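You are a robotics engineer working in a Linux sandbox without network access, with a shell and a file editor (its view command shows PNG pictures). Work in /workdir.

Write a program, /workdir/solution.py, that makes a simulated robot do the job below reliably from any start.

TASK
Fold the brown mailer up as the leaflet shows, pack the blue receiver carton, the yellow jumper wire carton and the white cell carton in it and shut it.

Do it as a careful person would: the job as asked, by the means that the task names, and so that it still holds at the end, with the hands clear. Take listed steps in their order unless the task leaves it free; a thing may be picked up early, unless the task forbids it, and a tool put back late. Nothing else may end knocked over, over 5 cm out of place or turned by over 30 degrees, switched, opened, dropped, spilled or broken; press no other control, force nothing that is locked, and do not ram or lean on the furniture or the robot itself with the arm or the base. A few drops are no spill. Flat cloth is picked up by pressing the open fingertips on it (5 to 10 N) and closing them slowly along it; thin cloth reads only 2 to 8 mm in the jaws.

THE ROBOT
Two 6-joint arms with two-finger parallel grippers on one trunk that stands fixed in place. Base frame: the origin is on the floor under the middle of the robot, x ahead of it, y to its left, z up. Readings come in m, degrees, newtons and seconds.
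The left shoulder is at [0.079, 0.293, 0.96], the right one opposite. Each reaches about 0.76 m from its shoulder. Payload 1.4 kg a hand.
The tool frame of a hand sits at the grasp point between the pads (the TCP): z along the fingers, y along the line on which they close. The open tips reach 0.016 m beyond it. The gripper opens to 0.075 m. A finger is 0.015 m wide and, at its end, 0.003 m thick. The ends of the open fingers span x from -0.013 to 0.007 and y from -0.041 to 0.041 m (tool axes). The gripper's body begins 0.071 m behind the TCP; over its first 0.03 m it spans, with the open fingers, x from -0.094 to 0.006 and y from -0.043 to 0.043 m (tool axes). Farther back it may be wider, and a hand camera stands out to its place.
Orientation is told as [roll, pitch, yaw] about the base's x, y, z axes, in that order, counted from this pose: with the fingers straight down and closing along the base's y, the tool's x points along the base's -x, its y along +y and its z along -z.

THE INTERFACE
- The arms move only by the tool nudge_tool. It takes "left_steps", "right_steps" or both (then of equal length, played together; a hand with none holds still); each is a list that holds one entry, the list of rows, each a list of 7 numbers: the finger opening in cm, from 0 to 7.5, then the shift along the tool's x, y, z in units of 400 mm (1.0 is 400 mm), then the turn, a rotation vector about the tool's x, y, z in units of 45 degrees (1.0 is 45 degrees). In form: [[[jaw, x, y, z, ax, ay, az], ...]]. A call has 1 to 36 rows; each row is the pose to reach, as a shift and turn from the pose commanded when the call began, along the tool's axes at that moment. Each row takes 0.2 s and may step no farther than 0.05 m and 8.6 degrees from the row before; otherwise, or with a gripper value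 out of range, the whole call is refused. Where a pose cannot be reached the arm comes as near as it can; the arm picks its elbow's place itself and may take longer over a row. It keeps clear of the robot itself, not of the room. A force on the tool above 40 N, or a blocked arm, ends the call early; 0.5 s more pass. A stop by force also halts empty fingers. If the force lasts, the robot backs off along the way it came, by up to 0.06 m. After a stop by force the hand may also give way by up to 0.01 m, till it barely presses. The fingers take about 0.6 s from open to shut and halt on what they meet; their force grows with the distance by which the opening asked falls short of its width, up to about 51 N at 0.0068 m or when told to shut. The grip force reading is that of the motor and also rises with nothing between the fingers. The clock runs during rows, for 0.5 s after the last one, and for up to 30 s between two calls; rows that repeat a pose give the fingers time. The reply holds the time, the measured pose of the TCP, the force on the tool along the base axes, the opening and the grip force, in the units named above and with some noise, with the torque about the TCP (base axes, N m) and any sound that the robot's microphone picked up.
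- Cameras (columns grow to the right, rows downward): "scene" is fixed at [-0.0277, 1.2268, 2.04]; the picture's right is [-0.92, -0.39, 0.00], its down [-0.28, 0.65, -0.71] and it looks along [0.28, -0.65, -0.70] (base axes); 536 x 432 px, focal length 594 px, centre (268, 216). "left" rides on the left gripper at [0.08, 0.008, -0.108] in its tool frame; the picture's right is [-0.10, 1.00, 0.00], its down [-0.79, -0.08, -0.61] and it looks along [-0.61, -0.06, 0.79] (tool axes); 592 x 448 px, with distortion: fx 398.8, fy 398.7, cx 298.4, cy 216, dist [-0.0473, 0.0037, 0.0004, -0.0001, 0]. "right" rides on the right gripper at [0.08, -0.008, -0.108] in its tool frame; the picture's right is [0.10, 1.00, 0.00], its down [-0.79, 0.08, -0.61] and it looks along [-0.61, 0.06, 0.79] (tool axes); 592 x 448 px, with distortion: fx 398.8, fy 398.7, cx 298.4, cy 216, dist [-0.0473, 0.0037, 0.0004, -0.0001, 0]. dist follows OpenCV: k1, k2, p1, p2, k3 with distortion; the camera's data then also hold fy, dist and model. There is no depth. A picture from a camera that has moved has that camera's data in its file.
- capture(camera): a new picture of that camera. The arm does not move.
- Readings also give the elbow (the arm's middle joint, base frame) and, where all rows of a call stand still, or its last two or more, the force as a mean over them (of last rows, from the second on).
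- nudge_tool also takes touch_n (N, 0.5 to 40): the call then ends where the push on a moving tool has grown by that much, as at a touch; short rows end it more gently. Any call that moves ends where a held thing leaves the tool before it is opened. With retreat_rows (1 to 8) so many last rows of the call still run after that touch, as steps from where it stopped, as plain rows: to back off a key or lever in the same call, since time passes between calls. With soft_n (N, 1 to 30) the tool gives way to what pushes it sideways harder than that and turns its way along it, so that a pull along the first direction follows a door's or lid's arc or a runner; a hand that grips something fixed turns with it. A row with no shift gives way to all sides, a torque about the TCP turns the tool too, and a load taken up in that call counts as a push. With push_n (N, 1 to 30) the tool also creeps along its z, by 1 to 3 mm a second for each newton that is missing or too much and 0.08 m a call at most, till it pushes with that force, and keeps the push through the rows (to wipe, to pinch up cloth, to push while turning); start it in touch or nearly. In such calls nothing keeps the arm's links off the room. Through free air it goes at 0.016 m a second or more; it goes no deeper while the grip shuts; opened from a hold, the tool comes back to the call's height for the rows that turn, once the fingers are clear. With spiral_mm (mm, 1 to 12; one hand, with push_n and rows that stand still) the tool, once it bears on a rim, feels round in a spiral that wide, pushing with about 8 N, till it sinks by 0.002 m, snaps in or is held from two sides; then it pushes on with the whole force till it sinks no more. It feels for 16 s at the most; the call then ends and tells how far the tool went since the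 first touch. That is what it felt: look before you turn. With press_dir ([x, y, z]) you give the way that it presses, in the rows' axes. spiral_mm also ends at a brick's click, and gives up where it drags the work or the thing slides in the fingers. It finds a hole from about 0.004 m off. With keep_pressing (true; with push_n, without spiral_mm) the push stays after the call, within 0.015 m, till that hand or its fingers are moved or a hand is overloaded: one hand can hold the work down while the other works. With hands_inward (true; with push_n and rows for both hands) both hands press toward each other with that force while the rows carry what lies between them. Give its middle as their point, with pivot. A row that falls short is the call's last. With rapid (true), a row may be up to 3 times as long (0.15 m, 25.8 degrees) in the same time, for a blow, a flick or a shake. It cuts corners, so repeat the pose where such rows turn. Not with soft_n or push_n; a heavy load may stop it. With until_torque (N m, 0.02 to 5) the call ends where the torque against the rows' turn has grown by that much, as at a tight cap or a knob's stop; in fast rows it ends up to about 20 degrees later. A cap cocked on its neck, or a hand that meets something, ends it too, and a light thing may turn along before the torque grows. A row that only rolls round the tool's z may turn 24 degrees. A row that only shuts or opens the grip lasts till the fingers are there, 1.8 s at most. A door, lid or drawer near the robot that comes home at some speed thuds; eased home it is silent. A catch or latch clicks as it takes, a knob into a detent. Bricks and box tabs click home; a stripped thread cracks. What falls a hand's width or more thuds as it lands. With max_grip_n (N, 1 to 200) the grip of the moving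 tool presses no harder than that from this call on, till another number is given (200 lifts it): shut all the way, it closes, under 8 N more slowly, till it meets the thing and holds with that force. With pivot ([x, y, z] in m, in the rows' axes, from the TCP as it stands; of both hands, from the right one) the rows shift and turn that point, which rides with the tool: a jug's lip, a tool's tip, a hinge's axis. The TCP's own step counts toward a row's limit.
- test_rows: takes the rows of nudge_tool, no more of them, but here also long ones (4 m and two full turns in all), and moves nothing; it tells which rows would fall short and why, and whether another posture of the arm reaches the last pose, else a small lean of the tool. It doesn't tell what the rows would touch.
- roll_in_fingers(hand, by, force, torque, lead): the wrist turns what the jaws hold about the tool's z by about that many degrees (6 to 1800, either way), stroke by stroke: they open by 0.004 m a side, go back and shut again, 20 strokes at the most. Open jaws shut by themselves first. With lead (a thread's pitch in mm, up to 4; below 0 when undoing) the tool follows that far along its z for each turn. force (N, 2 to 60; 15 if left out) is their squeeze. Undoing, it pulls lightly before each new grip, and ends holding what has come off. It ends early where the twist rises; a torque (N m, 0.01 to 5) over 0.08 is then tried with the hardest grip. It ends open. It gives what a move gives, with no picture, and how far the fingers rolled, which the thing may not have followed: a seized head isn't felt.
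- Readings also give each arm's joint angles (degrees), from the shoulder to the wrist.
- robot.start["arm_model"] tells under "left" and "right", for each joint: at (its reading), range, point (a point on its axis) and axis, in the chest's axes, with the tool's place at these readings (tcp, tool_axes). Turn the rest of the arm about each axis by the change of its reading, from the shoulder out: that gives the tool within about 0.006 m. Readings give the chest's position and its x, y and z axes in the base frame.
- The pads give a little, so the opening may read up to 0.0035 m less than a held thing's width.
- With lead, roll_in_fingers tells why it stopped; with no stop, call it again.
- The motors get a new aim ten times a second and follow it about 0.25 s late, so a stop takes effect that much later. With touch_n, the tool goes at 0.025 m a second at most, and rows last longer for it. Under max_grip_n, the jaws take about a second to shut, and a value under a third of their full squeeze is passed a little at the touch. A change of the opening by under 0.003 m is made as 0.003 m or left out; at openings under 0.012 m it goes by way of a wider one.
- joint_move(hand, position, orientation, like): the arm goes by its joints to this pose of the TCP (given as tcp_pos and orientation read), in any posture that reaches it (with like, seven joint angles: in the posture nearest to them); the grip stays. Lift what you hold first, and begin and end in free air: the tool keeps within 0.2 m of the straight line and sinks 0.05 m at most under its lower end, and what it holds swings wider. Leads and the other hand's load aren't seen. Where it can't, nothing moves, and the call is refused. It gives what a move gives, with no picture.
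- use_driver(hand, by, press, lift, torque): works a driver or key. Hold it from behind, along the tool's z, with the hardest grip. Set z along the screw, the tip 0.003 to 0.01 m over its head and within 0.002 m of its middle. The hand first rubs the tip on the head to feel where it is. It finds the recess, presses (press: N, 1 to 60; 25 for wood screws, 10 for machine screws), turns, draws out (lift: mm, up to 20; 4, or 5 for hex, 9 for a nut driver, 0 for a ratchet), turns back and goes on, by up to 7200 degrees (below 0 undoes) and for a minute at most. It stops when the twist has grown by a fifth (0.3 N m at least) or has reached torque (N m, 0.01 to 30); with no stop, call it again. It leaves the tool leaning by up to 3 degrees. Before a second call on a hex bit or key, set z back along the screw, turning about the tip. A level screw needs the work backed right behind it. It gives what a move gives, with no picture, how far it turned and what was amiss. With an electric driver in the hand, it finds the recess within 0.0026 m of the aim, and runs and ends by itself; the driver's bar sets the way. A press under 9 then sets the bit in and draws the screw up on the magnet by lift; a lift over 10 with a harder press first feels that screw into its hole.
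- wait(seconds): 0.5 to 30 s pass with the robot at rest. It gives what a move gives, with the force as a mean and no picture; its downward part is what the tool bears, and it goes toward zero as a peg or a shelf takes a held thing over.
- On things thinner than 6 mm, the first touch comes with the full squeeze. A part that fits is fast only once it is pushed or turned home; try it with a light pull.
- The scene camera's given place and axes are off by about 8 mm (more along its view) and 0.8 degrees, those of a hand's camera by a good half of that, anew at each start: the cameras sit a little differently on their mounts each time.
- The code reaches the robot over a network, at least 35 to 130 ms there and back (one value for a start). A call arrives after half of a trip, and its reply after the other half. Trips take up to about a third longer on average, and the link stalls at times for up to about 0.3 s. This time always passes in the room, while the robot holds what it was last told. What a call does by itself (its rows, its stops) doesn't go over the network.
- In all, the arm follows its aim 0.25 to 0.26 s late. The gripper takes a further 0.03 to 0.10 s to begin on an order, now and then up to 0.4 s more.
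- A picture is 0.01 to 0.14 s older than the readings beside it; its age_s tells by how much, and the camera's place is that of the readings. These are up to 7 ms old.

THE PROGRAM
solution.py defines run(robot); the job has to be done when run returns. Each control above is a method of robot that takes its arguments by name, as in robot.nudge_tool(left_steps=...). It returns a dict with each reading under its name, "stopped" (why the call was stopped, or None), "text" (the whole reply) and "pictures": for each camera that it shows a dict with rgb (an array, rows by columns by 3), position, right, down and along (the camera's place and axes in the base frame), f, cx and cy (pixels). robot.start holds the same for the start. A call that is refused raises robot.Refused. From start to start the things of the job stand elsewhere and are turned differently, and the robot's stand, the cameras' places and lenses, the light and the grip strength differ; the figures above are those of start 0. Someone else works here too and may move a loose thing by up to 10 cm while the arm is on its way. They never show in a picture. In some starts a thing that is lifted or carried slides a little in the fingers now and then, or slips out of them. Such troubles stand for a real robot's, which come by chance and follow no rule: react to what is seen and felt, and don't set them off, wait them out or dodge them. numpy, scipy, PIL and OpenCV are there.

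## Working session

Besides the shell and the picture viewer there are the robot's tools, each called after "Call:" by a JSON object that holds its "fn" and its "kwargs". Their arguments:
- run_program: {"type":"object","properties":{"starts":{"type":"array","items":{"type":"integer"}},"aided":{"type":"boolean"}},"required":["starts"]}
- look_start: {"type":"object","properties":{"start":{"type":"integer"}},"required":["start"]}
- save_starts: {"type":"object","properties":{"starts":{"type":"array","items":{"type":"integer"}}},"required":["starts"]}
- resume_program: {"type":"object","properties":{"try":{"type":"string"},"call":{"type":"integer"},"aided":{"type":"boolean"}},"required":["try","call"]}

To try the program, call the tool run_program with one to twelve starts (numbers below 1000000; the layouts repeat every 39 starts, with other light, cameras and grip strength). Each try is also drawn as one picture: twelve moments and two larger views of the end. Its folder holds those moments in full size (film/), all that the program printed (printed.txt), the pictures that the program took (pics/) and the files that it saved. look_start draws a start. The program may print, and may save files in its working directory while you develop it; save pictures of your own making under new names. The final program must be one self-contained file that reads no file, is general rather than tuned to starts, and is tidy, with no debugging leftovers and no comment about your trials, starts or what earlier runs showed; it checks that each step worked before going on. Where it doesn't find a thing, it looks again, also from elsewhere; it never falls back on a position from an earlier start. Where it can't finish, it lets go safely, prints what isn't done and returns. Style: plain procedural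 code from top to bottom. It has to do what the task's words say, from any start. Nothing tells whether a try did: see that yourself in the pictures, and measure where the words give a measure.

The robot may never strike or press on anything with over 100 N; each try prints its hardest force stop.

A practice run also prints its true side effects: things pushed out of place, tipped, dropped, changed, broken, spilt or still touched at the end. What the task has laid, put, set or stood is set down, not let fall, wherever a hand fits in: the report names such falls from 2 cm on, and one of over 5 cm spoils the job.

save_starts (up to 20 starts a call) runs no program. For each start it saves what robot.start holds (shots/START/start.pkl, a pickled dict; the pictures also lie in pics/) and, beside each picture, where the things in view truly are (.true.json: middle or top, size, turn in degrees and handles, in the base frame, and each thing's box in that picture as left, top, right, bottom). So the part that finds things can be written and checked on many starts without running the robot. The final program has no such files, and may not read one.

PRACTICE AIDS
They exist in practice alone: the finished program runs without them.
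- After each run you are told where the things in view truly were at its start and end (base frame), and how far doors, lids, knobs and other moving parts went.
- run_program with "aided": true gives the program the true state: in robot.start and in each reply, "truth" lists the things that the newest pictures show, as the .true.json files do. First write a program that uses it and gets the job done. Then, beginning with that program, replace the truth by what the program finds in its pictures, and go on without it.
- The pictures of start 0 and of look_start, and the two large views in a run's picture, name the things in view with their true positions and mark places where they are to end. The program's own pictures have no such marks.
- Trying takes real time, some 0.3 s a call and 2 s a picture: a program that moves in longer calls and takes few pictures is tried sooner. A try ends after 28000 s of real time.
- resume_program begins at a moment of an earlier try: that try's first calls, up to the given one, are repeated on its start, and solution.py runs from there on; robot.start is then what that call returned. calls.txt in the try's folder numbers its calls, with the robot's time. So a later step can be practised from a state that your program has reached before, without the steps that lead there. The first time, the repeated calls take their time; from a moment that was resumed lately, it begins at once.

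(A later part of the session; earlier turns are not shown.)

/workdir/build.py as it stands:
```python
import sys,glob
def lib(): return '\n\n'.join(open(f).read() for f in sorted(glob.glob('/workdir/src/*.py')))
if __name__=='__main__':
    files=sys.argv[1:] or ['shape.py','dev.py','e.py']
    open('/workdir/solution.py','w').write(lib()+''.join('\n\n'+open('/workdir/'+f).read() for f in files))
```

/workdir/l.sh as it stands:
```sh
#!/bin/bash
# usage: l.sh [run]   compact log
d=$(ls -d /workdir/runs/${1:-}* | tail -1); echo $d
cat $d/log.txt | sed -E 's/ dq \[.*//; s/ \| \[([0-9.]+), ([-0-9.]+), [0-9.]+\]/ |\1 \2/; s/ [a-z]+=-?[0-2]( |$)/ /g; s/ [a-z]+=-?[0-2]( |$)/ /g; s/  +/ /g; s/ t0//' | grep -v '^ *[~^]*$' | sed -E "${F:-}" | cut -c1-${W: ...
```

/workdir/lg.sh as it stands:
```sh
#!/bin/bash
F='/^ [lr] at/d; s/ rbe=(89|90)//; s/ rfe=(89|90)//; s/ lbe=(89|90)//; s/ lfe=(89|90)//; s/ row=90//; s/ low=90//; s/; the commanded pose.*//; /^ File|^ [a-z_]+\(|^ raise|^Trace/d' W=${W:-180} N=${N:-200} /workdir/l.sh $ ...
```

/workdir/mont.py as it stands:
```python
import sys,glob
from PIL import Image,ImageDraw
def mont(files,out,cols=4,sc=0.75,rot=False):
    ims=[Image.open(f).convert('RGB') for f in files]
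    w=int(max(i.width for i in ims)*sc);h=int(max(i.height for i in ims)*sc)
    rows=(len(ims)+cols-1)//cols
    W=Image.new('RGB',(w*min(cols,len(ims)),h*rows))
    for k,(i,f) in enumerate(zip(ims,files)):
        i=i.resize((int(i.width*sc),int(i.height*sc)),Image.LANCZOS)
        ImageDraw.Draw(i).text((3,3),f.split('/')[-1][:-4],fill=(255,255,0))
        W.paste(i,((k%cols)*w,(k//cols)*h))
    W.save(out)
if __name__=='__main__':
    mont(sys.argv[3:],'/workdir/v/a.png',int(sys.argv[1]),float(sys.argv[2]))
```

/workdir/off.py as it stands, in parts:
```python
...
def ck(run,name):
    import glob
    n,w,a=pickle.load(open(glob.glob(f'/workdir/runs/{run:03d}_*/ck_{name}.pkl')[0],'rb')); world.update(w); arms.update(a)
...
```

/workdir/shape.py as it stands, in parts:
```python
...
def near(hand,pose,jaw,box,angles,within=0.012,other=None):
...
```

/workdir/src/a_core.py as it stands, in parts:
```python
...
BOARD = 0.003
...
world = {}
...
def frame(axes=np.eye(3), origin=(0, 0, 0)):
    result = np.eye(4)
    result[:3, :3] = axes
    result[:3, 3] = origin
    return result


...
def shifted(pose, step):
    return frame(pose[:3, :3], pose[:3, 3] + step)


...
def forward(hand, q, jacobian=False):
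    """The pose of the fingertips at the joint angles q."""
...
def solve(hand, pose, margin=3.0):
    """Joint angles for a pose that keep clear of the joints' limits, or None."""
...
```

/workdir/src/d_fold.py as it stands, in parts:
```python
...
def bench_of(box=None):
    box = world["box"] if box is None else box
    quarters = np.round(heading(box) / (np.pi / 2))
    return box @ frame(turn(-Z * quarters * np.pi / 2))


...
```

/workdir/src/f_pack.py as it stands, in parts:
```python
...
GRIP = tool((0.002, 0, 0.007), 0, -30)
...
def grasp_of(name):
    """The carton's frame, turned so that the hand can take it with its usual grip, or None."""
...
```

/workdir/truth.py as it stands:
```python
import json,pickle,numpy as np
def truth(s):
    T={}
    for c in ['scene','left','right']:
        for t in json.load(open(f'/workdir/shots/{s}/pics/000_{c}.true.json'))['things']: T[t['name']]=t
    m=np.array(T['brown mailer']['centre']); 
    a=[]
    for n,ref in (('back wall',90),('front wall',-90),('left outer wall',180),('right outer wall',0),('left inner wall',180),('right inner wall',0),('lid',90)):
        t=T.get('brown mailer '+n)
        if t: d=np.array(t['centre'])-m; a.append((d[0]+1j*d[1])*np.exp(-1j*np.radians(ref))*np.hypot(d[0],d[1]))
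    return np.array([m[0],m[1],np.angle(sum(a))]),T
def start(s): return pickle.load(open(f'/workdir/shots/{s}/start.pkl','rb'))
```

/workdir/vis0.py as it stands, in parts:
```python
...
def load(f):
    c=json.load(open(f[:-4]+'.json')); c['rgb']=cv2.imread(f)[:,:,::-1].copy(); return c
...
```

```bash
cd /workdir && cat src/d_fold.py src/e_sides.py
```

```text
# ----------------------------------------------------------------- folding
# A bench frame stands on the table under the mailer with x ahead. Points on it are told as
# (ahead, outward, up), outward being the side of the hand concerned.

OTHER = {"left": "right", "right": "left"}


def bench_of(box=None):
    box = world["box"] if box is None else box
    quarters = np.round(heading(box) / (np.pi / 2))
    return box @ frame(turn(-Z * quarters * np.pi / 2))


def mirror(hand):
    return np.diag([1.0, -SIDE[hand], 1.0])


def hand_at(hand, bench, point, lean=0.0, pitch=0.0, yaw=0.0, touch=(0, 0, 0)):
    """The pose that puts a point of the hand at a point of the bench, the wrist leaning outward."""
    axes = spin(X, -lean) @ spin(Z, yaw) @ spin(Y, pitch) @ DOWN
    flip = mirror(hand)
    return bench @ frame(flip @ axes @ flip, flip @ (np.asarray(point, float) - axes @ touch))


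def push(hand, bench, inward=0.0, down=0.0):
    return bench[:3, :3] @ mirror(hand) @ (0, -inward, -down)


def backed_off(pose, distance):
    return pose @ frame(origin=(0, 0, -distance))


def stand_by(hand, jaw=None):
    """Takes a hand to its side of the mailer, from where its camera sees it."""
    bench = flat_frame(*world["place"], 0)
    travel(hand, hand_at(hand, bench, (-0.08, 0.2, 0.19), 12, -17, -45), jaw, rest=2)


def on_arc(hinge, radius, angle, ahead=0.0, proud=0.004):
    """A point just outside a panel that turns up about a crease which runs ahead."""
    cos, sin = np.cos(np.radians(angle)), np.sin(np.radians(angle))
    return ahead, hinge + radius * cos + proud * sin, BOARD / 2 + radius * sin - proud * cos


def hold_down(hand, bench, point, lean, pitch, high=0.08):
    """Presses the shut fingers on the card and leaves them there."""
    def at(height):
        return hand_at(hand, bench, (*point, height), lean, pitch)

    travel(hand, at(high), 0.0, rest=2)
    go(hand, at(0.015), rest=1)
    go(hand, at(0.005), (at(0.004), -16 * Z), speed=0.04, rest=2)


def let_go(hand, high=0.08):
    pose = arms[hand]["goal"]
    go(hand, pose, shifted(pose, 0.02 * Z), speed=0.05)
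    go(hand, shifted(pose, high * Z))


def get_under(hand, bench, ahead, edge, jaw=0.075):
    """Lifts a panel's cut edge by friction, then tips the outer finger under it."""
    first = np.degrees(np.arcsin(0.006 / jaw))

    def at(out, up, lean=first, pitch=0.0, yaw=-8.0):
        return hand_at(hand, bench, (ahead, edge + out, up), lean, pitch, yaw, (-0.005, jaw / 2, 0))

    travel(hand, at(0.010, 0.06), jaw, rest=2)
    go(hand, at(0.010, 0.01), rest=2)
    settle(hand)
    go(hand, at(0.008, 0.001), (at(0.006, 0), push(hand, bench, 0, 4)), speed=0.03, rest=1)
    go(hand, (at(0, 0), push(hand, bench, 4, 4)), (at(0, 0), push(hand, bench, 7, 4)),
       (at(0, 0), push(hand, bench, 5, 0)), speed=0.03, rest=1)
    force = push(hand, bench, 5, 0.5)
    go(hand, (at(-0.001, 0.016), force), speed=0.03, rest=1)
    go(hand, (at(-0.001, 0.016, first, -30), force), (at(-0.001, 0.016, 20, -30, 0), force),
       (at(-0.001, 0.016, 40, -30, 0), force), at(-0.014, 0.016, 50, -15, 0), speed=0.03, rest=1)


def across(hand, bench, angle):
    """The way in which a panel with a crease that runs ahead is pushed at this angle."""
    return push(hand, bench, np.sin(np.radians(angle)), -np.cos(np.radians(angle)))


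def swing(hand, stages, force=2.0, limit=9.0):
    """Follows a panel through stages (pose, way to push, opening), with as much force as it takes to keep up."""
    for pose, along, jaw in stages:
        for _ in range(4):
            go(hand, (pose, force * along), speed=0.06, jaw=jaw, rest=1)
            lag = (pose - true_pose(hand))[:3, 3] @ along
            trace(hand, force, lag)
            levers = forward(hand, arms[hand]["q"], True)[1][:3].T @ along
            before, force = force, np.clip(force + 0.7 * lag / np.sum(levers ** 2 / STIFFNESS), 0, limit)
            if lag < 0.007 or before == limit:
                break
    return force


# ----------------------------------------------------- front and back walls
# The blank is first turned until its lid points to the left.

PRESS_SPOTS = np.array([(x * side, y, 0) for side in (1, -1)
                        for x, y in ((0.11, -0.083), (0.125, 0), (0.11, 0.083), (0.105, 0.175), (0.19, 0))])
BLANK_MIDDLE = np.array([0.0, 0.05, 0.0])


def turning_path(blank, count=25):
    """Poses that turn the blank about its own middle while they take it to the work place."""
    angle = heading(blank) - 2 * np.pi * (heading(blank) > np.radians(150))
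    begin, end = place(blank, BLANK_MIDDLE)[:2], world["place"] + BLANK_MIDDLE[:2]
    return [flat_frame(*(begin + share * (end - begin)), angle * (1 - share)) @ frame(origin=-BLANK_MIDDLE)
            for share in np.linspace(0, 1, count)]


def pressing_pose(hand, blank, spot, height):
    point = place(blank, spot)
    pitch = np.interp(point[0], (0.28, 0.34, 0.5, 0.6), (5, -12, -15, -35))
    return hand_at(hand, flat_frame(*point[:2], 0), (0, 0, height), 20, pitch)


def stroke(path, press=9.0):
    """Slides the flat blank along a path under the shut fingers of both hands."""
    stages = path[0], path[len(path) // 2], path[-1]
    points = np.array([place(blank, PRESS_SPOTS) for blank in stages])
    usable = {hand: [i for i, spot in enumerate(PRESS_SPOTS) if points[:, i, 0].min() > world["near"] + 0.02
                     and all(fits(hand, pressing_pose(hand, blank, spot, 0.003)) for blank in stages)] for hand in HANDS}
    pairs = [(np.clip(points[:, i, 1] - points[:, j, 1], 0, 0.24).min() - 0.3 * np.abs(points[:, (i, j), 0] - 0.42).max(), i, j)
             for i in usable["left"] for j in usable["right"] if (points[:, i, 1] - points[:, j, 1]).min() > 0.14]
    if not pairs:
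        return False
    spots = dict(zip(HANDS, PRESS_SPOTS[list(max(pairs)[1:])]))
    log("stroke", spots)

    def at(hand, blank, height=0.003):
        return pressing_pose(hand, blank, spots[hand], height)

    def drag(hand, a, b):
        step = (at(hand, b) - at(hand, a))[:3, 3]
        return at(hand, b), press * (0.6 * step / (np.linalg.norm(step) + 1e-4) - Z)

    for hand in HANDS:
        travel(hand, at(hand, path[0], 0.07), 0.0)
    move({hand: [at(hand, path[0], 0.015)] for hand in HANDS}, rest=1)
    move({hand: [at(hand, path[0], 0.004), (at(hand, path[0]), -press * Z)] for hand in HANDS}, 0.04, rest=2)
    move({hand: [drag(hand, a, b) for a, b in zip(path, path[1:])] for hand in HANDS}, 0.3, rest=2)
    move({hand: [(at(hand, path[-1]), -2 * Z), at(hand, path[-1], 0.02), at(hand, path[-1], 0.07)] for hand in HANDS}, 0.08)
    world["box"] = path[-1]
    return True


def turn_blank():
    """One stroke toward the work place, as long a one as the hands can make."""
    first = turning_path(world["box"])
    turns = max(1, np.ceil(abs(wrap(heading(first[1]) - heading(first[0]))) * 24 / np.radians(48)))
    for count in (turns, turns + 1, 2 * turns + 1):
        if stroke(turning_path(world["box"], int(16 * count + 1))[:17]):
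            break
    else:
        raise Unfinished("the hands can't slide the mailer to the work place")
    for hand in HANDS:
        stand_by(hand, 0.075)
    look_flat()


def blank_in_place():
    return np.linalg.norm(world["box"][:2, 3] - world["place"]) < 0.018 and abs(heading(world["box"])) < np.radians(9)


def wall_stage(hand, bench, angle, ahead, leans):
    """The shut fingers on the outside of the front or back wall."""
    pose = hand_at(hand, bench, on_arc(0.054, 0.05, angle, ahead), np.clip(115 - angle, *leans), -10)
    return pose, across(hand, bench, angle), 0.0


def raise_back_wall():
    """Swings lid and back wall up by the tuck's edge, then folds the wall well past upright and holds it there."""
    hand, bench = "left", bench_of()

    def edge(angle, out=0.0):
        return hand_at(hand, bench, on_arc(0.054, 0.213 + out, angle, 0, 0.0015), 48, -15, 0, (0, 0.0375, 0))

    def stage(angle):
        return wall_stage(hand, bench, angle, 0, (25, 65))

    hold_down("right", bench, (0, 0.035), 52, -10)
    get_under(hand, bench, 0, 0.2815)
    go(hand, *[edge(angle) for angle in np.linspace(5, 115, 12)], speed=0.1, rest=3)
    mark("raised", hand)
    go(hand, *[edge(angle) for angle in np.linspace(115, 44, 6)], edge(44, 0.04), speed=0.1)
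    go(hand, hand_at(hand, bench, (0, 0.27, 0.09), 65, -10), jaw=0.0, rest=3)
    go(hand, backed_off(stage(42)[0], 0.1), stage(42)[0], speed=0.1)
    swing(hand, [stage(angle) for angle in (55, 70, 85, 100, 112, 124, 134, 142, 148, 152)], 1, 9)
    mark("over", hand)
    for _ in range(4):
        world["robot"].wait(seconds=30)
    mark("over", hand)
    go(hand, *[stage(angle)[0] for angle in np.linspace(135, 66, 8)], backed_off(stage(66)[0], 0.08), speed=0.08)
    let_go("right", 0.05)
    go(hand, hand_at(hand, bench, (-0.02, 0.22, 0.12), 30, -10))
    for hand in HANDS:
        stand_by(hand, 0.075)
    look("left", "back")


def raise_front_wall():
    """Tips the blank by its lid to get the fingers under the front wall, and folds that like the back wall."""
    hand, bench = "right", bench_of()

    def lid(angle, radius=0.195):
        return hand_at("left", bench, on_arc(0.054, radius, angle, 0, -0.004), 0, -10)

    def stage(angle):
        return wall_stage(hand, bench, angle, 0.03, (50, 62))

    def low(out, up):
        return hand_at(hand, bench, (0.03, out, up), 62, -10)

    travel(hand, low(0.15, 0.06), 0.0)
    travel("left", hand_at("left", bench, (0, 0.17, 0.27), 10, -20), 0.0)
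    go("left", lid(96, 0.26), lid(96))
    go("left", *[lid(angle) for angle in np.linspace(96, 52, 10)], speed=0.08, rest=2)
    mark("tipped", "left")
    go(hand, low(0.13, 0.012), low(0.102, 0.005), rest=1)
    settle(hand)
    go("left", *[lid(angle) for angle in np.linspace(52, 100, 10)], speed=0.08, rest=2)
    hold_down("left", bench, (-0.02, 0.012), 0, -10)
    mark("held", hand)
    swing(hand, [stage(angle) for angle in np.arange(15, 146, 10)], 4)
    mark("over", hand)
    world["robot"].wait(seconds=25)
    go(hand, *[stage(angle)[0] for angle in np.linspace(140, 66, 8)], backed_off(stage(66)[0], 0.05), speed=0.06)
    stand_by(hand, 0.075)
    look(hand, "front", "back")
    let_go("left", 0.11)
# --------------------------------------------------------------- the sides
# Here the lid points ahead.

def way_on(hand, bench, direction):
    return bench[:3, :3] @ mirror(hand) @ direction


def beside(hand, jaw=0.0):
    travel(hand, hand_at(hand, bench_of(), (0, 0.22, 0.12), 45, -15), jaw)


def pinch(hand, pose, force=200):
    """Shuts the jaws and tells how thick the thing between them is."""
    move({hand: [pose]}, jaw=0.0, rest=5, max_grip_n=force)
    return world["reply"][hand + "_grip_width"]


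def flap_stage(hand, bench, hinge, end, angle, radius, height, lean, pitch):
    """The shut fingers on the outside of a flap whose crease stands upright at the far (+1) or near (-1) end."""
    cos, sin = np.cos(np.radians(angle)), np.sin(np.radians(angle))
    proud = 0.0035 + 0.005 * abs(cos)
    point = end * (0.054 - radius * sin + proud * cos), hinge + radius * cos + proud * sin, height
    return hand_at(hand, bench, point, lean, pitch), way_on(hand, bench, (-end * cos, -sin, 0)), 0.0


def fold_flap(hand, stage, top, hold=20):
    """Folds a flap well past square and holds it there, so that it springs back to about square."""
    first = stage(-35)[0]
    go(hand, backed_off(first, 0.07), jaw=0.0)
    go(hand, first, stage(-10)[0], speed=0.08)
    swing(hand, [stage(angle) for angle in np.linspace(5, top, 12)], 1.5, 6)
    mark("flap", hand)
    world["robot"].wait(seconds=hold)
    go(hand, *[stage(angle)[0] for angle in np.linspace(top - 10, 62, 6)], backed_off(stage(62)[0], 0.07), speed=0.08)


def fold_back_ear(hand):
    """Folds the back ear in from the side, under the wing; low down at first, so that its wall stays back."""
    def stage(angle):
        height = np.interp(angle, (30, 90), (0.013, 0.03))
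        give = 0.05 if world["rolled"] else np.interp(angle, (-10, 25, 70, 120), (0.35, 0.1, 0.15, 0.37))
        return flap_stage(hand, shifted(bench, give * height * bench[:3, 0]), 0.0873, 1, angle,
                          np.interp(angle, (-35, -10), (0.045, 0.037)), height,
                          np.interp(angle, (0, 90), (60, 52)), np.interp(angle, (0, 50, 130), (-5, -15, -40)))

    bench = bench_of()
    fold_flap(hand, stage, 149 if world["rolled"] else 174)


def fold_front_ear(hand):
    def stage(angle):
        return flap_stage(hand, bench, 0.0873, -1, angle, 0.037, 0.036, 28, np.interp(angle, (0, 90, 140), (-30, -20, -12)))

    bench = bench_of()
    travel(hand, hand_at(hand, bench, (-0.06, 0.17, 0.12), 30, -30), 0.0)
    fold_flap(hand, stage, 147)


def right_back_wall(hand):
    """Pushes the back wall upright from behind, under the wing."""
    def at(ahead, out=0.072):
        return hand_at(hand, bench, (ahead, out, 0.034), 66, 3, 0, (0.0065, 0, 0))

    bench = bench_of()
    go(hand, hand_at(hand, bench, (0.02, 0.19, 0.09), 50, -10), at(0.085, 0.16), at(0.085), jaw=0.0)
    go(hand, at(0.062), (at(0.055), way_on(hand, bench, (-2, 0, 0))), speed=0.03, rest=2)
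    mark("upright", hand)
    go(hand, at(0.07), at(0.075, 0.10), speed=0.03)
    go(hand, at(0.075, 0.16), hand_at(hand, bench, (0.02, 0.20, 0.09), 30, -5))


def roll_stage(hand, bench, outer, rolled, lean, jaw=None, outside=None):
    """The inner fingertip on the inner wall, which has rolled so far on the outer wall."""
    def toward(angle):
        return np.array([np.cos(np.radians(angle)), np.sin(np.radians(angle))])

    total = outer + rolled
    radius = np.interp(rolled, (100, 150), (0.042, 0.054))
    out, up = (np.array([0.0909, 0.0015]) + 0.063 * toward(outer) + 0.0067 * toward(outer + min(rolled, 90))
               + radius * toward(total) + 0.0025 * toward(total - 90))
    jaw = outside - out - 0.001 if jaw is None else jaw
    ahead, pitch = (np.interp(total, (60, 150), ends) for ends in ((0, 0.02), (-25, -44)))
    pose = hand_at(hand, bench, (ahead, out, up), lean, pitch, 0, (0.004, -jaw / 2 - 0.001, 0))
    return pose, across(hand, bench, min(total, 185)), jaw


def palm_press(hand, bench, force, lean=0.0):
    """The pose astride a rolled wall in which the palm bears on its top, and the wrench for that."""
    pose = hand_at(hand, bench, (0.023, 0.087, 0.011), lean, -44)
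    return pose, np.r_[-force * Z, np.cross(pose[:3, :3] @ (0.006, 0, -0.085), -force * Z)]


def roll_side(hand):
    """Raises the outer wall, rolls the inner wall down over the ears and pinches the two together."""
    def lifted(angle, out=0.0):
        return hand_at(hand, bench, on_arc(0.0909, 0.116 + out, angle, 0, 0.0015), 48, -20, 0, (0, 0.02, 0))

    def stage(*values):
        return roll_stage(hand, bench, *values)

    bench = bench_of()
    get_under(hand, bench, 0, 0.2203, 0.04)
    go(hand, *[(lifted(a), across(hand, bench, a)) for a in np.linspace(10, 88, 12)], speed=0.08, rest=2)
    go(hand, *[lifted(a) for a in np.linspace(88, 35, 6)], lifted(35, 0.04), speed=0.1)
    mark("let", hand)
    first = stage(30, 0, 55, 0)[0]
    go(hand, backed_off(first, 0.04), jaw=0.0, rest=3)
    go(hand, first, speed=0.08)
    force = swing(hand, [stage(45, 0, 55, 0), stage(60, 0, 48, 0), stage(75, 0, 40, 0), stage(90, 0, 35, 0),
                         stage(90, 15, 30, 0.015), stage(90, 30, 25, 0.02), stage(90, 45, 20, 0.03),
                         stage(90, 60, 15, 0.045), stage(90, 75, 8, 0.06)], 1, 6)
    mark("r75", hand)
    swing(hand, [stage(90, rolled, 0, None, outside) for rolled, outside in
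                 ((90, 0.108), (105, 0.108), (120, 0.104), (135, 0.097), (150, 0.095), (155, 0.095))], force, 8)
    mark("r155", hand)
    astride = palm_press(hand, bench, 0)[0]
    for jaw in (0.027, 0.02, 0.013):
        go(hand, (shifted(astride, way_on(hand, bench, (0, 0.004 - jaw / 2, 0))), -2 * Z), jaw=jaw, rest=2)
    fine("j13")
    pinch(hand, astride)
    aside = (true_pose(hand) - astride)[:3, 3] @ bench[:3, 1]
    world["box"] = shifted(world["box"], aside * bench[:3, 1])
    go(hand, palm_press(hand, bench_of(), 5), rest=1)
    fine("pinched")


def latch(hand, clicks):
    """Presses the pinched wall down with the palm till its tabs click into their slots."""
    bench = bench_of()
    for lean, press, squeeze in ((-5, 20, 10), (-7, 23, 14), (-2, 23, 5), (-5, 23, 8)):
        pinch(hand, palm_press(hand, bench, 0))
        fine("hard")
        go(hand, palm_press(hand, bench, press, lean), rest=2)
        fine("palm")
        pinch(hand, palm_press(hand, bench, press, lean), squeeze)
        fine("eased")
        if world["clicks"] > clicks:
            break
    else:
        raise Unfinished("no click")
    pinch(hand, palm_press(hand, bench, 18), 20)
    fine("home")
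    astride = palm_press(hand, bench, 0)[0]
    go(hand, astride, rest=1)
    go(hand, shifted(astride, 0.005 * Z), jaw=0.03, rest=3)
    go(hand, backed_off(shifted(astride, 0.03 * Z), 0.05), hand_at(hand, bench, (-0.06, 0.13, 0.13), 5, -30), speed=0.12)


def grip_front(hand, bench):
    """Pinches the front wall, as far to the hand's side as there is room."""
    def at(rise):
        return hand_at(hand, bench @ frame(spin(Y, -2), (-0.054, 0, 0)), (0, out + 0.4 * rise, 0.038 + rise), 0, -40, -90)

    out = 0.044 if hand in world["rolled"] else 0.066
    travel(hand, at(0.075), 0.036)
    go(hand, at(0), speed=0.1, rest=1)
    settle(hand)
    log("front", pinch(hand, at(0), 30))


def hold_front(hand, x, y):
    """Takes the mailer by its front wall to a place, with its lid ahead, and holds it down there."""
    box, target = world["box"], flat_frame(x, y, -np.pi / 2)
    grip_front(hand, box @ frame(spin(Z, 90)))
    grip = np.linalg.inv(box) @ arms[hand]["goal"]
    shares = np.linspace(0, 1, 3 + int(gap(box, target)[1] / 10))
    path = [frame(blend(box, target, share)[:3, :3], blend(box, target, share ** 2)[:3, 3]) for share in shares]
    go(hand, *[shifted(stop @ grip, 0.004 * Z) for stop in path], speed=0.06, rest=1)
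    settle(hand)
    go(hand, target @ grip, (target @ grip, -8 * Z), speed=0.03, rest=2)
    world.update(box=target, place=np.array([x, y]))


def free_front(hand):
    pose = arms[hand]["goal"]
    go(hand, pose, rest=1)
    go(hand, pose, jaw=0.036, rest=2)
    go(hand, backed_off(shifted(pose, 0.03 * Z), 0.07), speed=0.12)
    stand_by(hand, 0.075)


def fold_side(hand):
    sign = "+" if hand == "right" else "-"
    stand_by(hand, 0.075)
    look(hand, "back")
    beside(hand)
    fold_back_ear(hand)
    stand_by(hand, 0.075)
    look(hand, "back", "back ear" + sign)
    fold_front_ear(hand)
    stand_by(hand, 0.075)
    look(hand, "back", "back ear" + sign, "front ear" + sign)
    checkpoint("ears" + sign)
    if hand == "right":
        beside(hand)
        right_back_wall(hand)
    clicks = world["clicks"]
    roll_side(hand)
    checkpoint("astride" + sign)
    free_front(OTHER[hand])
    latch(hand, clicks)
    world["rolled"].append(hand)
    stand_by(hand, 0.075)
    look(hand, "outer" + sign, "inner" + sign)
```

```bash
cd /workdir && cat src/g_lid.py; ls runs/076*; ./lg.sh 76 | head -50
```

```text
# ----------------------------------------------------------------- the lid
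# Angles of the lid and the tuck are counted from upright, toward the robot.

LID_CREASE = np.array([0.055, 0.0, 0.0647])


def leaning(angle):
    """The directions along a panel and out of its outer face."""
    axes = spin(Y, -angle)
    return axes[:, 2], axes[:, 0]


def hold_side(hand):
    """Presses the shut fingers on the top of a side wall, clear of the lid's way."""
    def at(up):
        return hand_at(hand, bench, (-0.035, 0.0885, up), 30, -25)

    bench = bench_of()
    travel(hand, backed_off(at(0.08), 0.06), 0.0)
    go(hand, at(0.076), rest=1)
    settle(hand)
    go(hand, at(0.067), (at(0.066), -18 * Z), speed=0.03, rest=2)


def leave(hand, distance=0.07):
    pose = arms[hand]["goal"]
    go(hand, pose, backed_off(shifted(pose, 0.01 * Z), 0.01), speed=0.05)
    go(hand, backed_off(shifted(pose, 0.01 * Z), distance))
    stand_by(hand, 0.075)


def tuck_grip(bench, angle, out=0.048):
    corner = LID_CREASE + 0.1048 * leaning(-1)[0]
    return bench @ frame(spin(Y, -angle), corner) @ hand_at("right", np.eye(4), (0, out, 0.028), 0, -85, -90)


def crease_tuck(top=95):
    """Takes the tuck by its right end and turns it down about its crease."""
    bench = bench_of()
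    travel("right", tuck_grip(bench, 0, 0.15), 0.04)
    go("right", tuck_grip(bench, 0), speed=0.1, rest=1)
    settle("right")
    log(pinch("right", tuck_grip(bench, 0)))
    twist = np.r_[0, 0, 0, -0.2 * bench[:3, 1]]
    go("right", *[(tuck_grip(bench, angle), twist) for angle in np.linspace(0, top, 13)[1:]], rest=1)
    mark("tuck", "right")
    go("right", *[tuck_grip(bench, a) for a in np.linspace(top, 55, 6)])
    go("right", tuck_grip(bench, 55), jaw=0.03, rest=2)
    go("right", tuck_grip(bench, 55, 0.17))
    stand_by("right", 0.075)
    look("right", "lid", "tuck")


def fold_wing(hand, top):
    def stage(angle):
        pose, way, jaw = flap_stage(hand, bench, 0.0793, 1, angle, 0.043, 0.12, 52,
                                    np.interp(angle, (0, 50, 130, 160), (-13, -20, -40, -50)))
        return shifted(pose, 0.002 * bench[:3, 0]), way, jaw

    bench = bench_of()
    beside(hand)
    fold_flap(hand, stage, top)
    stand_by(hand, 0.075)
    look(hand, "lid", "wing+" if hand == "right" else "wing-")


def across_lid(bench, point, roll):
    """The left hand with its jaws along the line ahead and its wrist rolled toward the robot."""
    return bench @ frame(spin(Y, -roll), point) @ tool((0, 0, 0), -90, -25) @ frame(origin=(-0.005, 0, 0))


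def on_corner(bench, lid, tuck, radius=0.04):
    """The near fingertip on the tuck, the far one on the lid; the pose, the force it takes and the opening."""
    near = LID_CREASE + 0.1048 * leaning(lid)[0] + np.array([radius, 0.0015]) @ leaning(lid + tuck)
    roll = np.interp(lid, (0, 35, 60), (8, 10, 32))
    jaw = (0.002 + radius * np.sin(np.radians(tuck))) / np.cos(np.radians(lid - roll))
    jaw += np.interp(tuck, (75, 100), (0.012, 0))
    pose = across_lid(bench, near + spin(Y, -roll) @ X * jaw / 2, roll)
    force = -np.interp(tuck, (50, 100), (0.5, 4.3)) * leaning(lid + tuck)[1] - np.interp(lid, (25, 45), (0, 2.4)) * leaning(lid)[1]
    return pose, bench[:3, :3] @ force, jaw


def on_lid(bench, lid, jaw, roll, radius=0.07):
    """The far fingertip on the lid."""
    far = LID_CREASE + np.array([radius, 0.0015]) @ leaning(lid)
    return across_lid(bench, far - spin(Y, -roll) @ X * jaw / 2, roll), -3.5 * bench[:3, :3] @ leaning(lid)[1], jaw


def steer(hand, stages, extra, plane, limit):
    """Follows stages (pose, force, opening), adding the force within a plane that keeps the tips on their way."""
    for pose, force, jaw in stages:
        go(hand, (pose, force + extra), speed=0.06, jaw=jaw, rest=1)
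        lag = (pose - true_pose(hand))[:3, 3]
        levers = forward(hand, arms[hand]["q"], True)[1][:3]
        extra = extra + 0.4 * np.linalg.solve(levers / STIFFNESS @ levers.T + 0.002 * np.eye(3), lag)
        extra -= plane * (extra @ plane)
        extra *= min(1, limit / np.linalg.norm(extra))
    return extra


def shut_lid():
    hand, bench = "left", bench_of()
    first = on_corner(bench, 0, 45)[0]
    travel(hand, shifted(first, 0.04 * Z + 0.08 * bench[:3, 1]), 0.045)
    go(hand, shifted(first, 0.04 * Z), shifted(first, 0.01 * Z), rest=1)
    settle(hand)
    extra = np.zeros(3)
    for part in (((3, 55), (8, 65), (14, 75), (20, 85), (26, 94), (32, 102), (38, 108)), ((44, 112), (50, 113), (55, 113)),
                 ((59, 113),), ((63, 112),)):
        extra = steer(hand, [on_corner(bench, lid, tuck) for lid, tuck in part], extra, bench[:3, 1], 2.5)
        mark("l%d" % part[-1][0], hand)
    steer(hand, [on_lid(bench, *stage) for stage in ((66, 0.05, 32), (70, 0.056, 25), (74, 0.06, 15), (79, 0.06, 8),
                                                     (85, 0.06, 0), (90, 0.06, 0))], np.zeros(3), bench[:3, 1], 8)
    go(hand, (on_lid(bench, 90, 0.06, 0)[0], -12 * Z), rest=2)
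    mark("pressed", hand)
    world["robot"].wait(seconds=30)
    let_go(hand)
    stand_by(hand, 0.075)
calls.txt
ck_middle.pkl
ck_packed.pkl
ck_shut.pkl
ck_tuck.pkl
ck_wings.pkl
film
film.png
k001.pkl
k002.pkl
k005.pkl
k009.pkl
k010.pkl
k013.pkl
k014.pkl
k016.pkl
k017.pkl
k018.pkl
k020.pkl
k021.pkl
k022.pkl
k024.pkl
k025.pkl
k026.pkl
k032.pkl
log.txt
pics
printed.txt
s001_look_l.png
s001_look_s.png
s002_carton_r.png
s002_carton_s.png
s003_down_s.png
s004_packed_s.png
s005_carton_r.png
s005_carton_s.png
s006_down_s.png
s007_packed_s.png
s008_spread_s.png
s009_carton_r.png
s009_carton_s.png
s010_carton_r.png
s010_carton_s.png
s011_down_s.png
s012_packed_s.png
s013_look_l.png
s013_look_s.png
s014_look_r.png
s014_look_s.png
s015_flap_s.png
s016_look_r.png
s016_look_s.png
s017_look_r.png
s017_look_s.png
s018_look_l.png
s018_look_s.png
s019_flap_s.png
s020_look_l.png
s020_look_s.png
s021_look_l.png
s021_look_s.png
s022_look_r.png
s022_look_s.png
s023_tuck_s.png
s024_look_r.png
s024_look_s.png
s025_look_r.png
s025_look_s.png
s026_look_l.png
s026_look_s.png
s027_l38_s.png
s028_l55_s.png
s029_l59_s.png
s030_l63_s.png
s031_pressed_s.png
s032_look_l.png
s032_look_s.png
solution.py
ls: cannot access '/workdir/runs/76*': No such file or directory
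cat: /log.txt: No such file or directory
tail: cannot open '/printed.txt' for reading: No such file or directory
```

```bash
cd /workdir && ./lg.sh 076 | head -40; cd runs/076*; python3 ../../mont.py 3 1 s001_look_s.png s002_carton_s.png s003_down_s.png s004_packed_s.png s006_down_s.png s012_packed_s.png; ls ../../v | head -3
```

```text
/workdir/runs/076_start2
front 0.0027
look l () bw=89 fw=89 liw=90 lwt=90 riw=94 rwt=85 |0.43 0.064 -91.0 moved [-1. 5.] 0.5
CK middle 422
carton yellow [ 0.3775 -0.1777] moved [0. 0.] 0
picked yellow 0.0375
down bw=90 fw=89 lwt=90 riw=94 rwt=85 |0.435 0.105 -76.0
packed bw=90 fw=89 lwt=90 riw=94 rwt=85 |0.437 0.106 -77.0
 blue [-179. -211.] 155 0.748 0 age 0
 yellow [ -3. -13.] -11 0.751 0 age 0
 white [ 58. -274.] -158 0.749 0 age 0
carton white [ 0.5555 -0.1371] moved [0. 0.] 0
picked white 0.0354
down bw=90 fw=90 lwt=90 riw=94 rwt=85 |0.436 0.086 -79.0
packed bw=90 fw=90 lwt=90 riw=94 rwt=85 |0.438 0.088 -79.0
 blue [-169. -199.] 157 0.748 0 age 0
 yellow [-1. -9.] -12 0.751 0 age 0
 white [-16. -49.] 170 0.752 0 age 0
spread bw=90 fw=90 lwt=90 riw=94 rwt=85 |0.439 0.084 -78.0
 blue [-172. -193.] 156 0.748 0 age 0
 yellow [-1. -8.] -12 0.751 0 age 0
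 white [-20. -60.] 172 0.752 0 age 0
drag blue [ 0.3104 -0.1365 0.757 ] [ 0.36 -0.1417 0.757 ]
carton blue [ 0.3636 -0.1411] moved [-3. -1.] 5
carton blue [ 0.3636 -0.1411] moved [0. 0.] 0
picked blue 0.0411
down bw=90 fw=90 lwt=90 riw=94 rwt=85 |0.439 0.084 -78.0
packed bw=90 fw=90 lwt=89 riw=94 rwt=85 |0.437 0.082 -79.0
 blue [-10. -19.] 170 0.767 0 age 0
 yellow [ -2. -14.] -10 0.751 0 age 0
 white [-22. -64.] 180 0.752 0 age 0
CK packed 535
look l () bw=90 fw=90 lwt=89 riw=94 rwt=85 |0.437 0.082 -79.0 moved [-17. 7.] 12.0
front 0.0027
look r () bw=90 fw=90 liw=90 lwt=89 riw=94 rwt=85 |0.448 0.145 -91.0 moved [-2. 1.] -0.0
flap bw=89 fw=89 liw=90 lwt=89 ld=-3 riw=94 rlwg=153 rwt=85 |0.449 0.145 -91.0
look r ('lid', 'wing+') bw=89 fw=89 liw=90 lwt=89 riw=94 rlwg=93 rwt=85 |0.449 0.145 -91.0 moved [-0. 1.] 0.5
look r () bw=89 fw=89 liw=90 lwt=89 riw=94 rlwg=93 rwt=85 |0.449 0.145 -91.0 moved [-0. -0.] 0.0
front 0.0027
look l () bw=89 fw=89 liw=90 lwt=89 riw=94 rlwg=93 rwt=85 |0.447 0.142 -91.0 moved [ 1. -0.] 0.2
a.png
b.png
leaf.png
```

View /workdir/v/a.png

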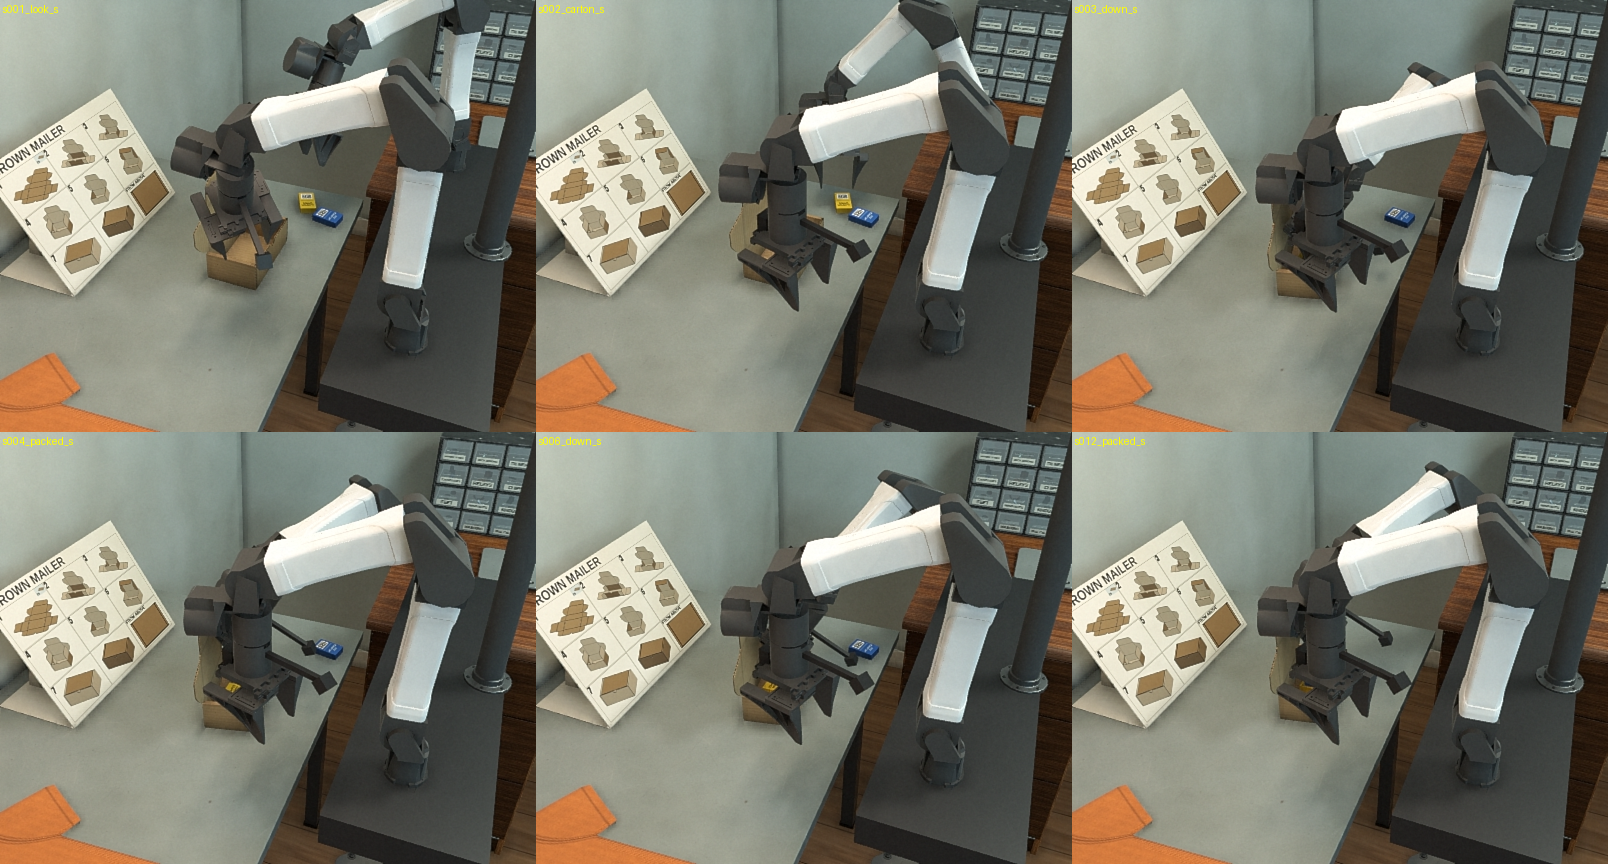

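```bash
cd /workdir && cat off.py; cat > o1.py <<'E'
from off import *
ck(76,'middle')
import pickle
k=pickle.load(open('runs/076_start2/k002.pkl','rb'))
world['cartons']=k['world']['cartons']
box=world['box']; ang=world['angles']; print(ang)
g=shifted(grasp_of('yellow')@GRIP,0.09*Z); p=bench_of()@frame(origin=(0.002,0.03,BOARD))@GRIP
a,b=solve('right',g),solve('right',shifted(p,0.09*Z))
for s in np.linspace(0,1,9):
    P=forward('right',a+(b-a)*s); print(P[:3,3],near('right',P,0.038,box,ang,0.02))
for h in (0.09,0.06,0.03,0): print(h,near('right',shifted(p,h*Z),0.038,box,ang,0.025))
E
python3 o1.py
```

```text
import build,types
exec(build.lib())
from truth import truth,start
np.set_printoptions(precision=2,suppress=True,linewidth=200)
def begin(s):
    d=start(s); world.clear(); arms.clear(); set_up(types.SimpleNamespace(start=d)); return {n:view_of(n,d['pictures'][n]) for n in d['pictures']}
import pickle,re
exec(open('/workdir/shape.py').read())
def ck(run,name):
    import glob
    n,w,a=pickle.load(open(glob.glob(f'/workdir/runs/{run:03d}_*/ck_{name}.pkl')[0],'rb')); world.update(w); arms.update(a)
def marg(hand,P):
    q=solve(hand,P,0)
    if q is None: return '  -  '
    m=np.degrees(np.minimum(q-arms[hand]['range'][:,0],arms[hand]['range'][:,1]-q)); return '%2.0f J%d'%(m.min(),m.argmin()+1)
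BOXED={'front':89,'back':89}
for s in '+-': BOXED.update({'front ear'+s:90,'back ear'+s:90,'outer'+s:90,'top'+s:80,'inner'+s:100})
{'front': 89.3, 'back': 89.4, 'lid': -0.3, 'tuck': 0.5, 'front ear+': 89.5, 'back ear+': 89.5, 'wing+': -0.8, 'outer+': 89.6, 'top+': 85.1, 'inner+': 94.2, 'front ear-': 89.5, 'back ear-': 89.5, 'wing-': -0.4, 'outer-': 89.6, 'top-': 89.6, 'inner-': 89.8}
[ 0.38 -0.18  0.84] 
[ 0.39 -0.16  0.83] 
[ 0.4  -0.15  0.83] 
[ 0.41 -0.12  0.84] 
[ 0.42 -0.09  0.84] lid:16(f-72) tuck:16(f-72) wing+:12(f-52)
[ 0.43 -0.05  0.84] lid:4(f-64) tuck:-1(f-80) wing+:5(f-52)
[0.43 0.   0.84] lid:0(f-56) tuck:-1(body107) wing+:5(f-52)
[0.43 0.05 0.84] lid:12(f-56) tuck:-1(f-80)
[0.43 0.1  0.84] tuck:6(f-72)
0.09 tuck:6(f-72)
0.06 lid:11(f-72) tuck:5(f-72) wing-:15(f+68)
0.03 lid:5(f-72) tuck:15(f+88) wing-:7(f+72) top-:24(f+48) inner-:23(f+44)
0 base:4(f--0) front:16(f-76) lid:5(f-72) tuck:19(m5159) front ear-:13(f+68) wing-:6(f+72) outer-:16(f+72) top-:10(f+72) inner-:9(f+72) table:7(f-)
```

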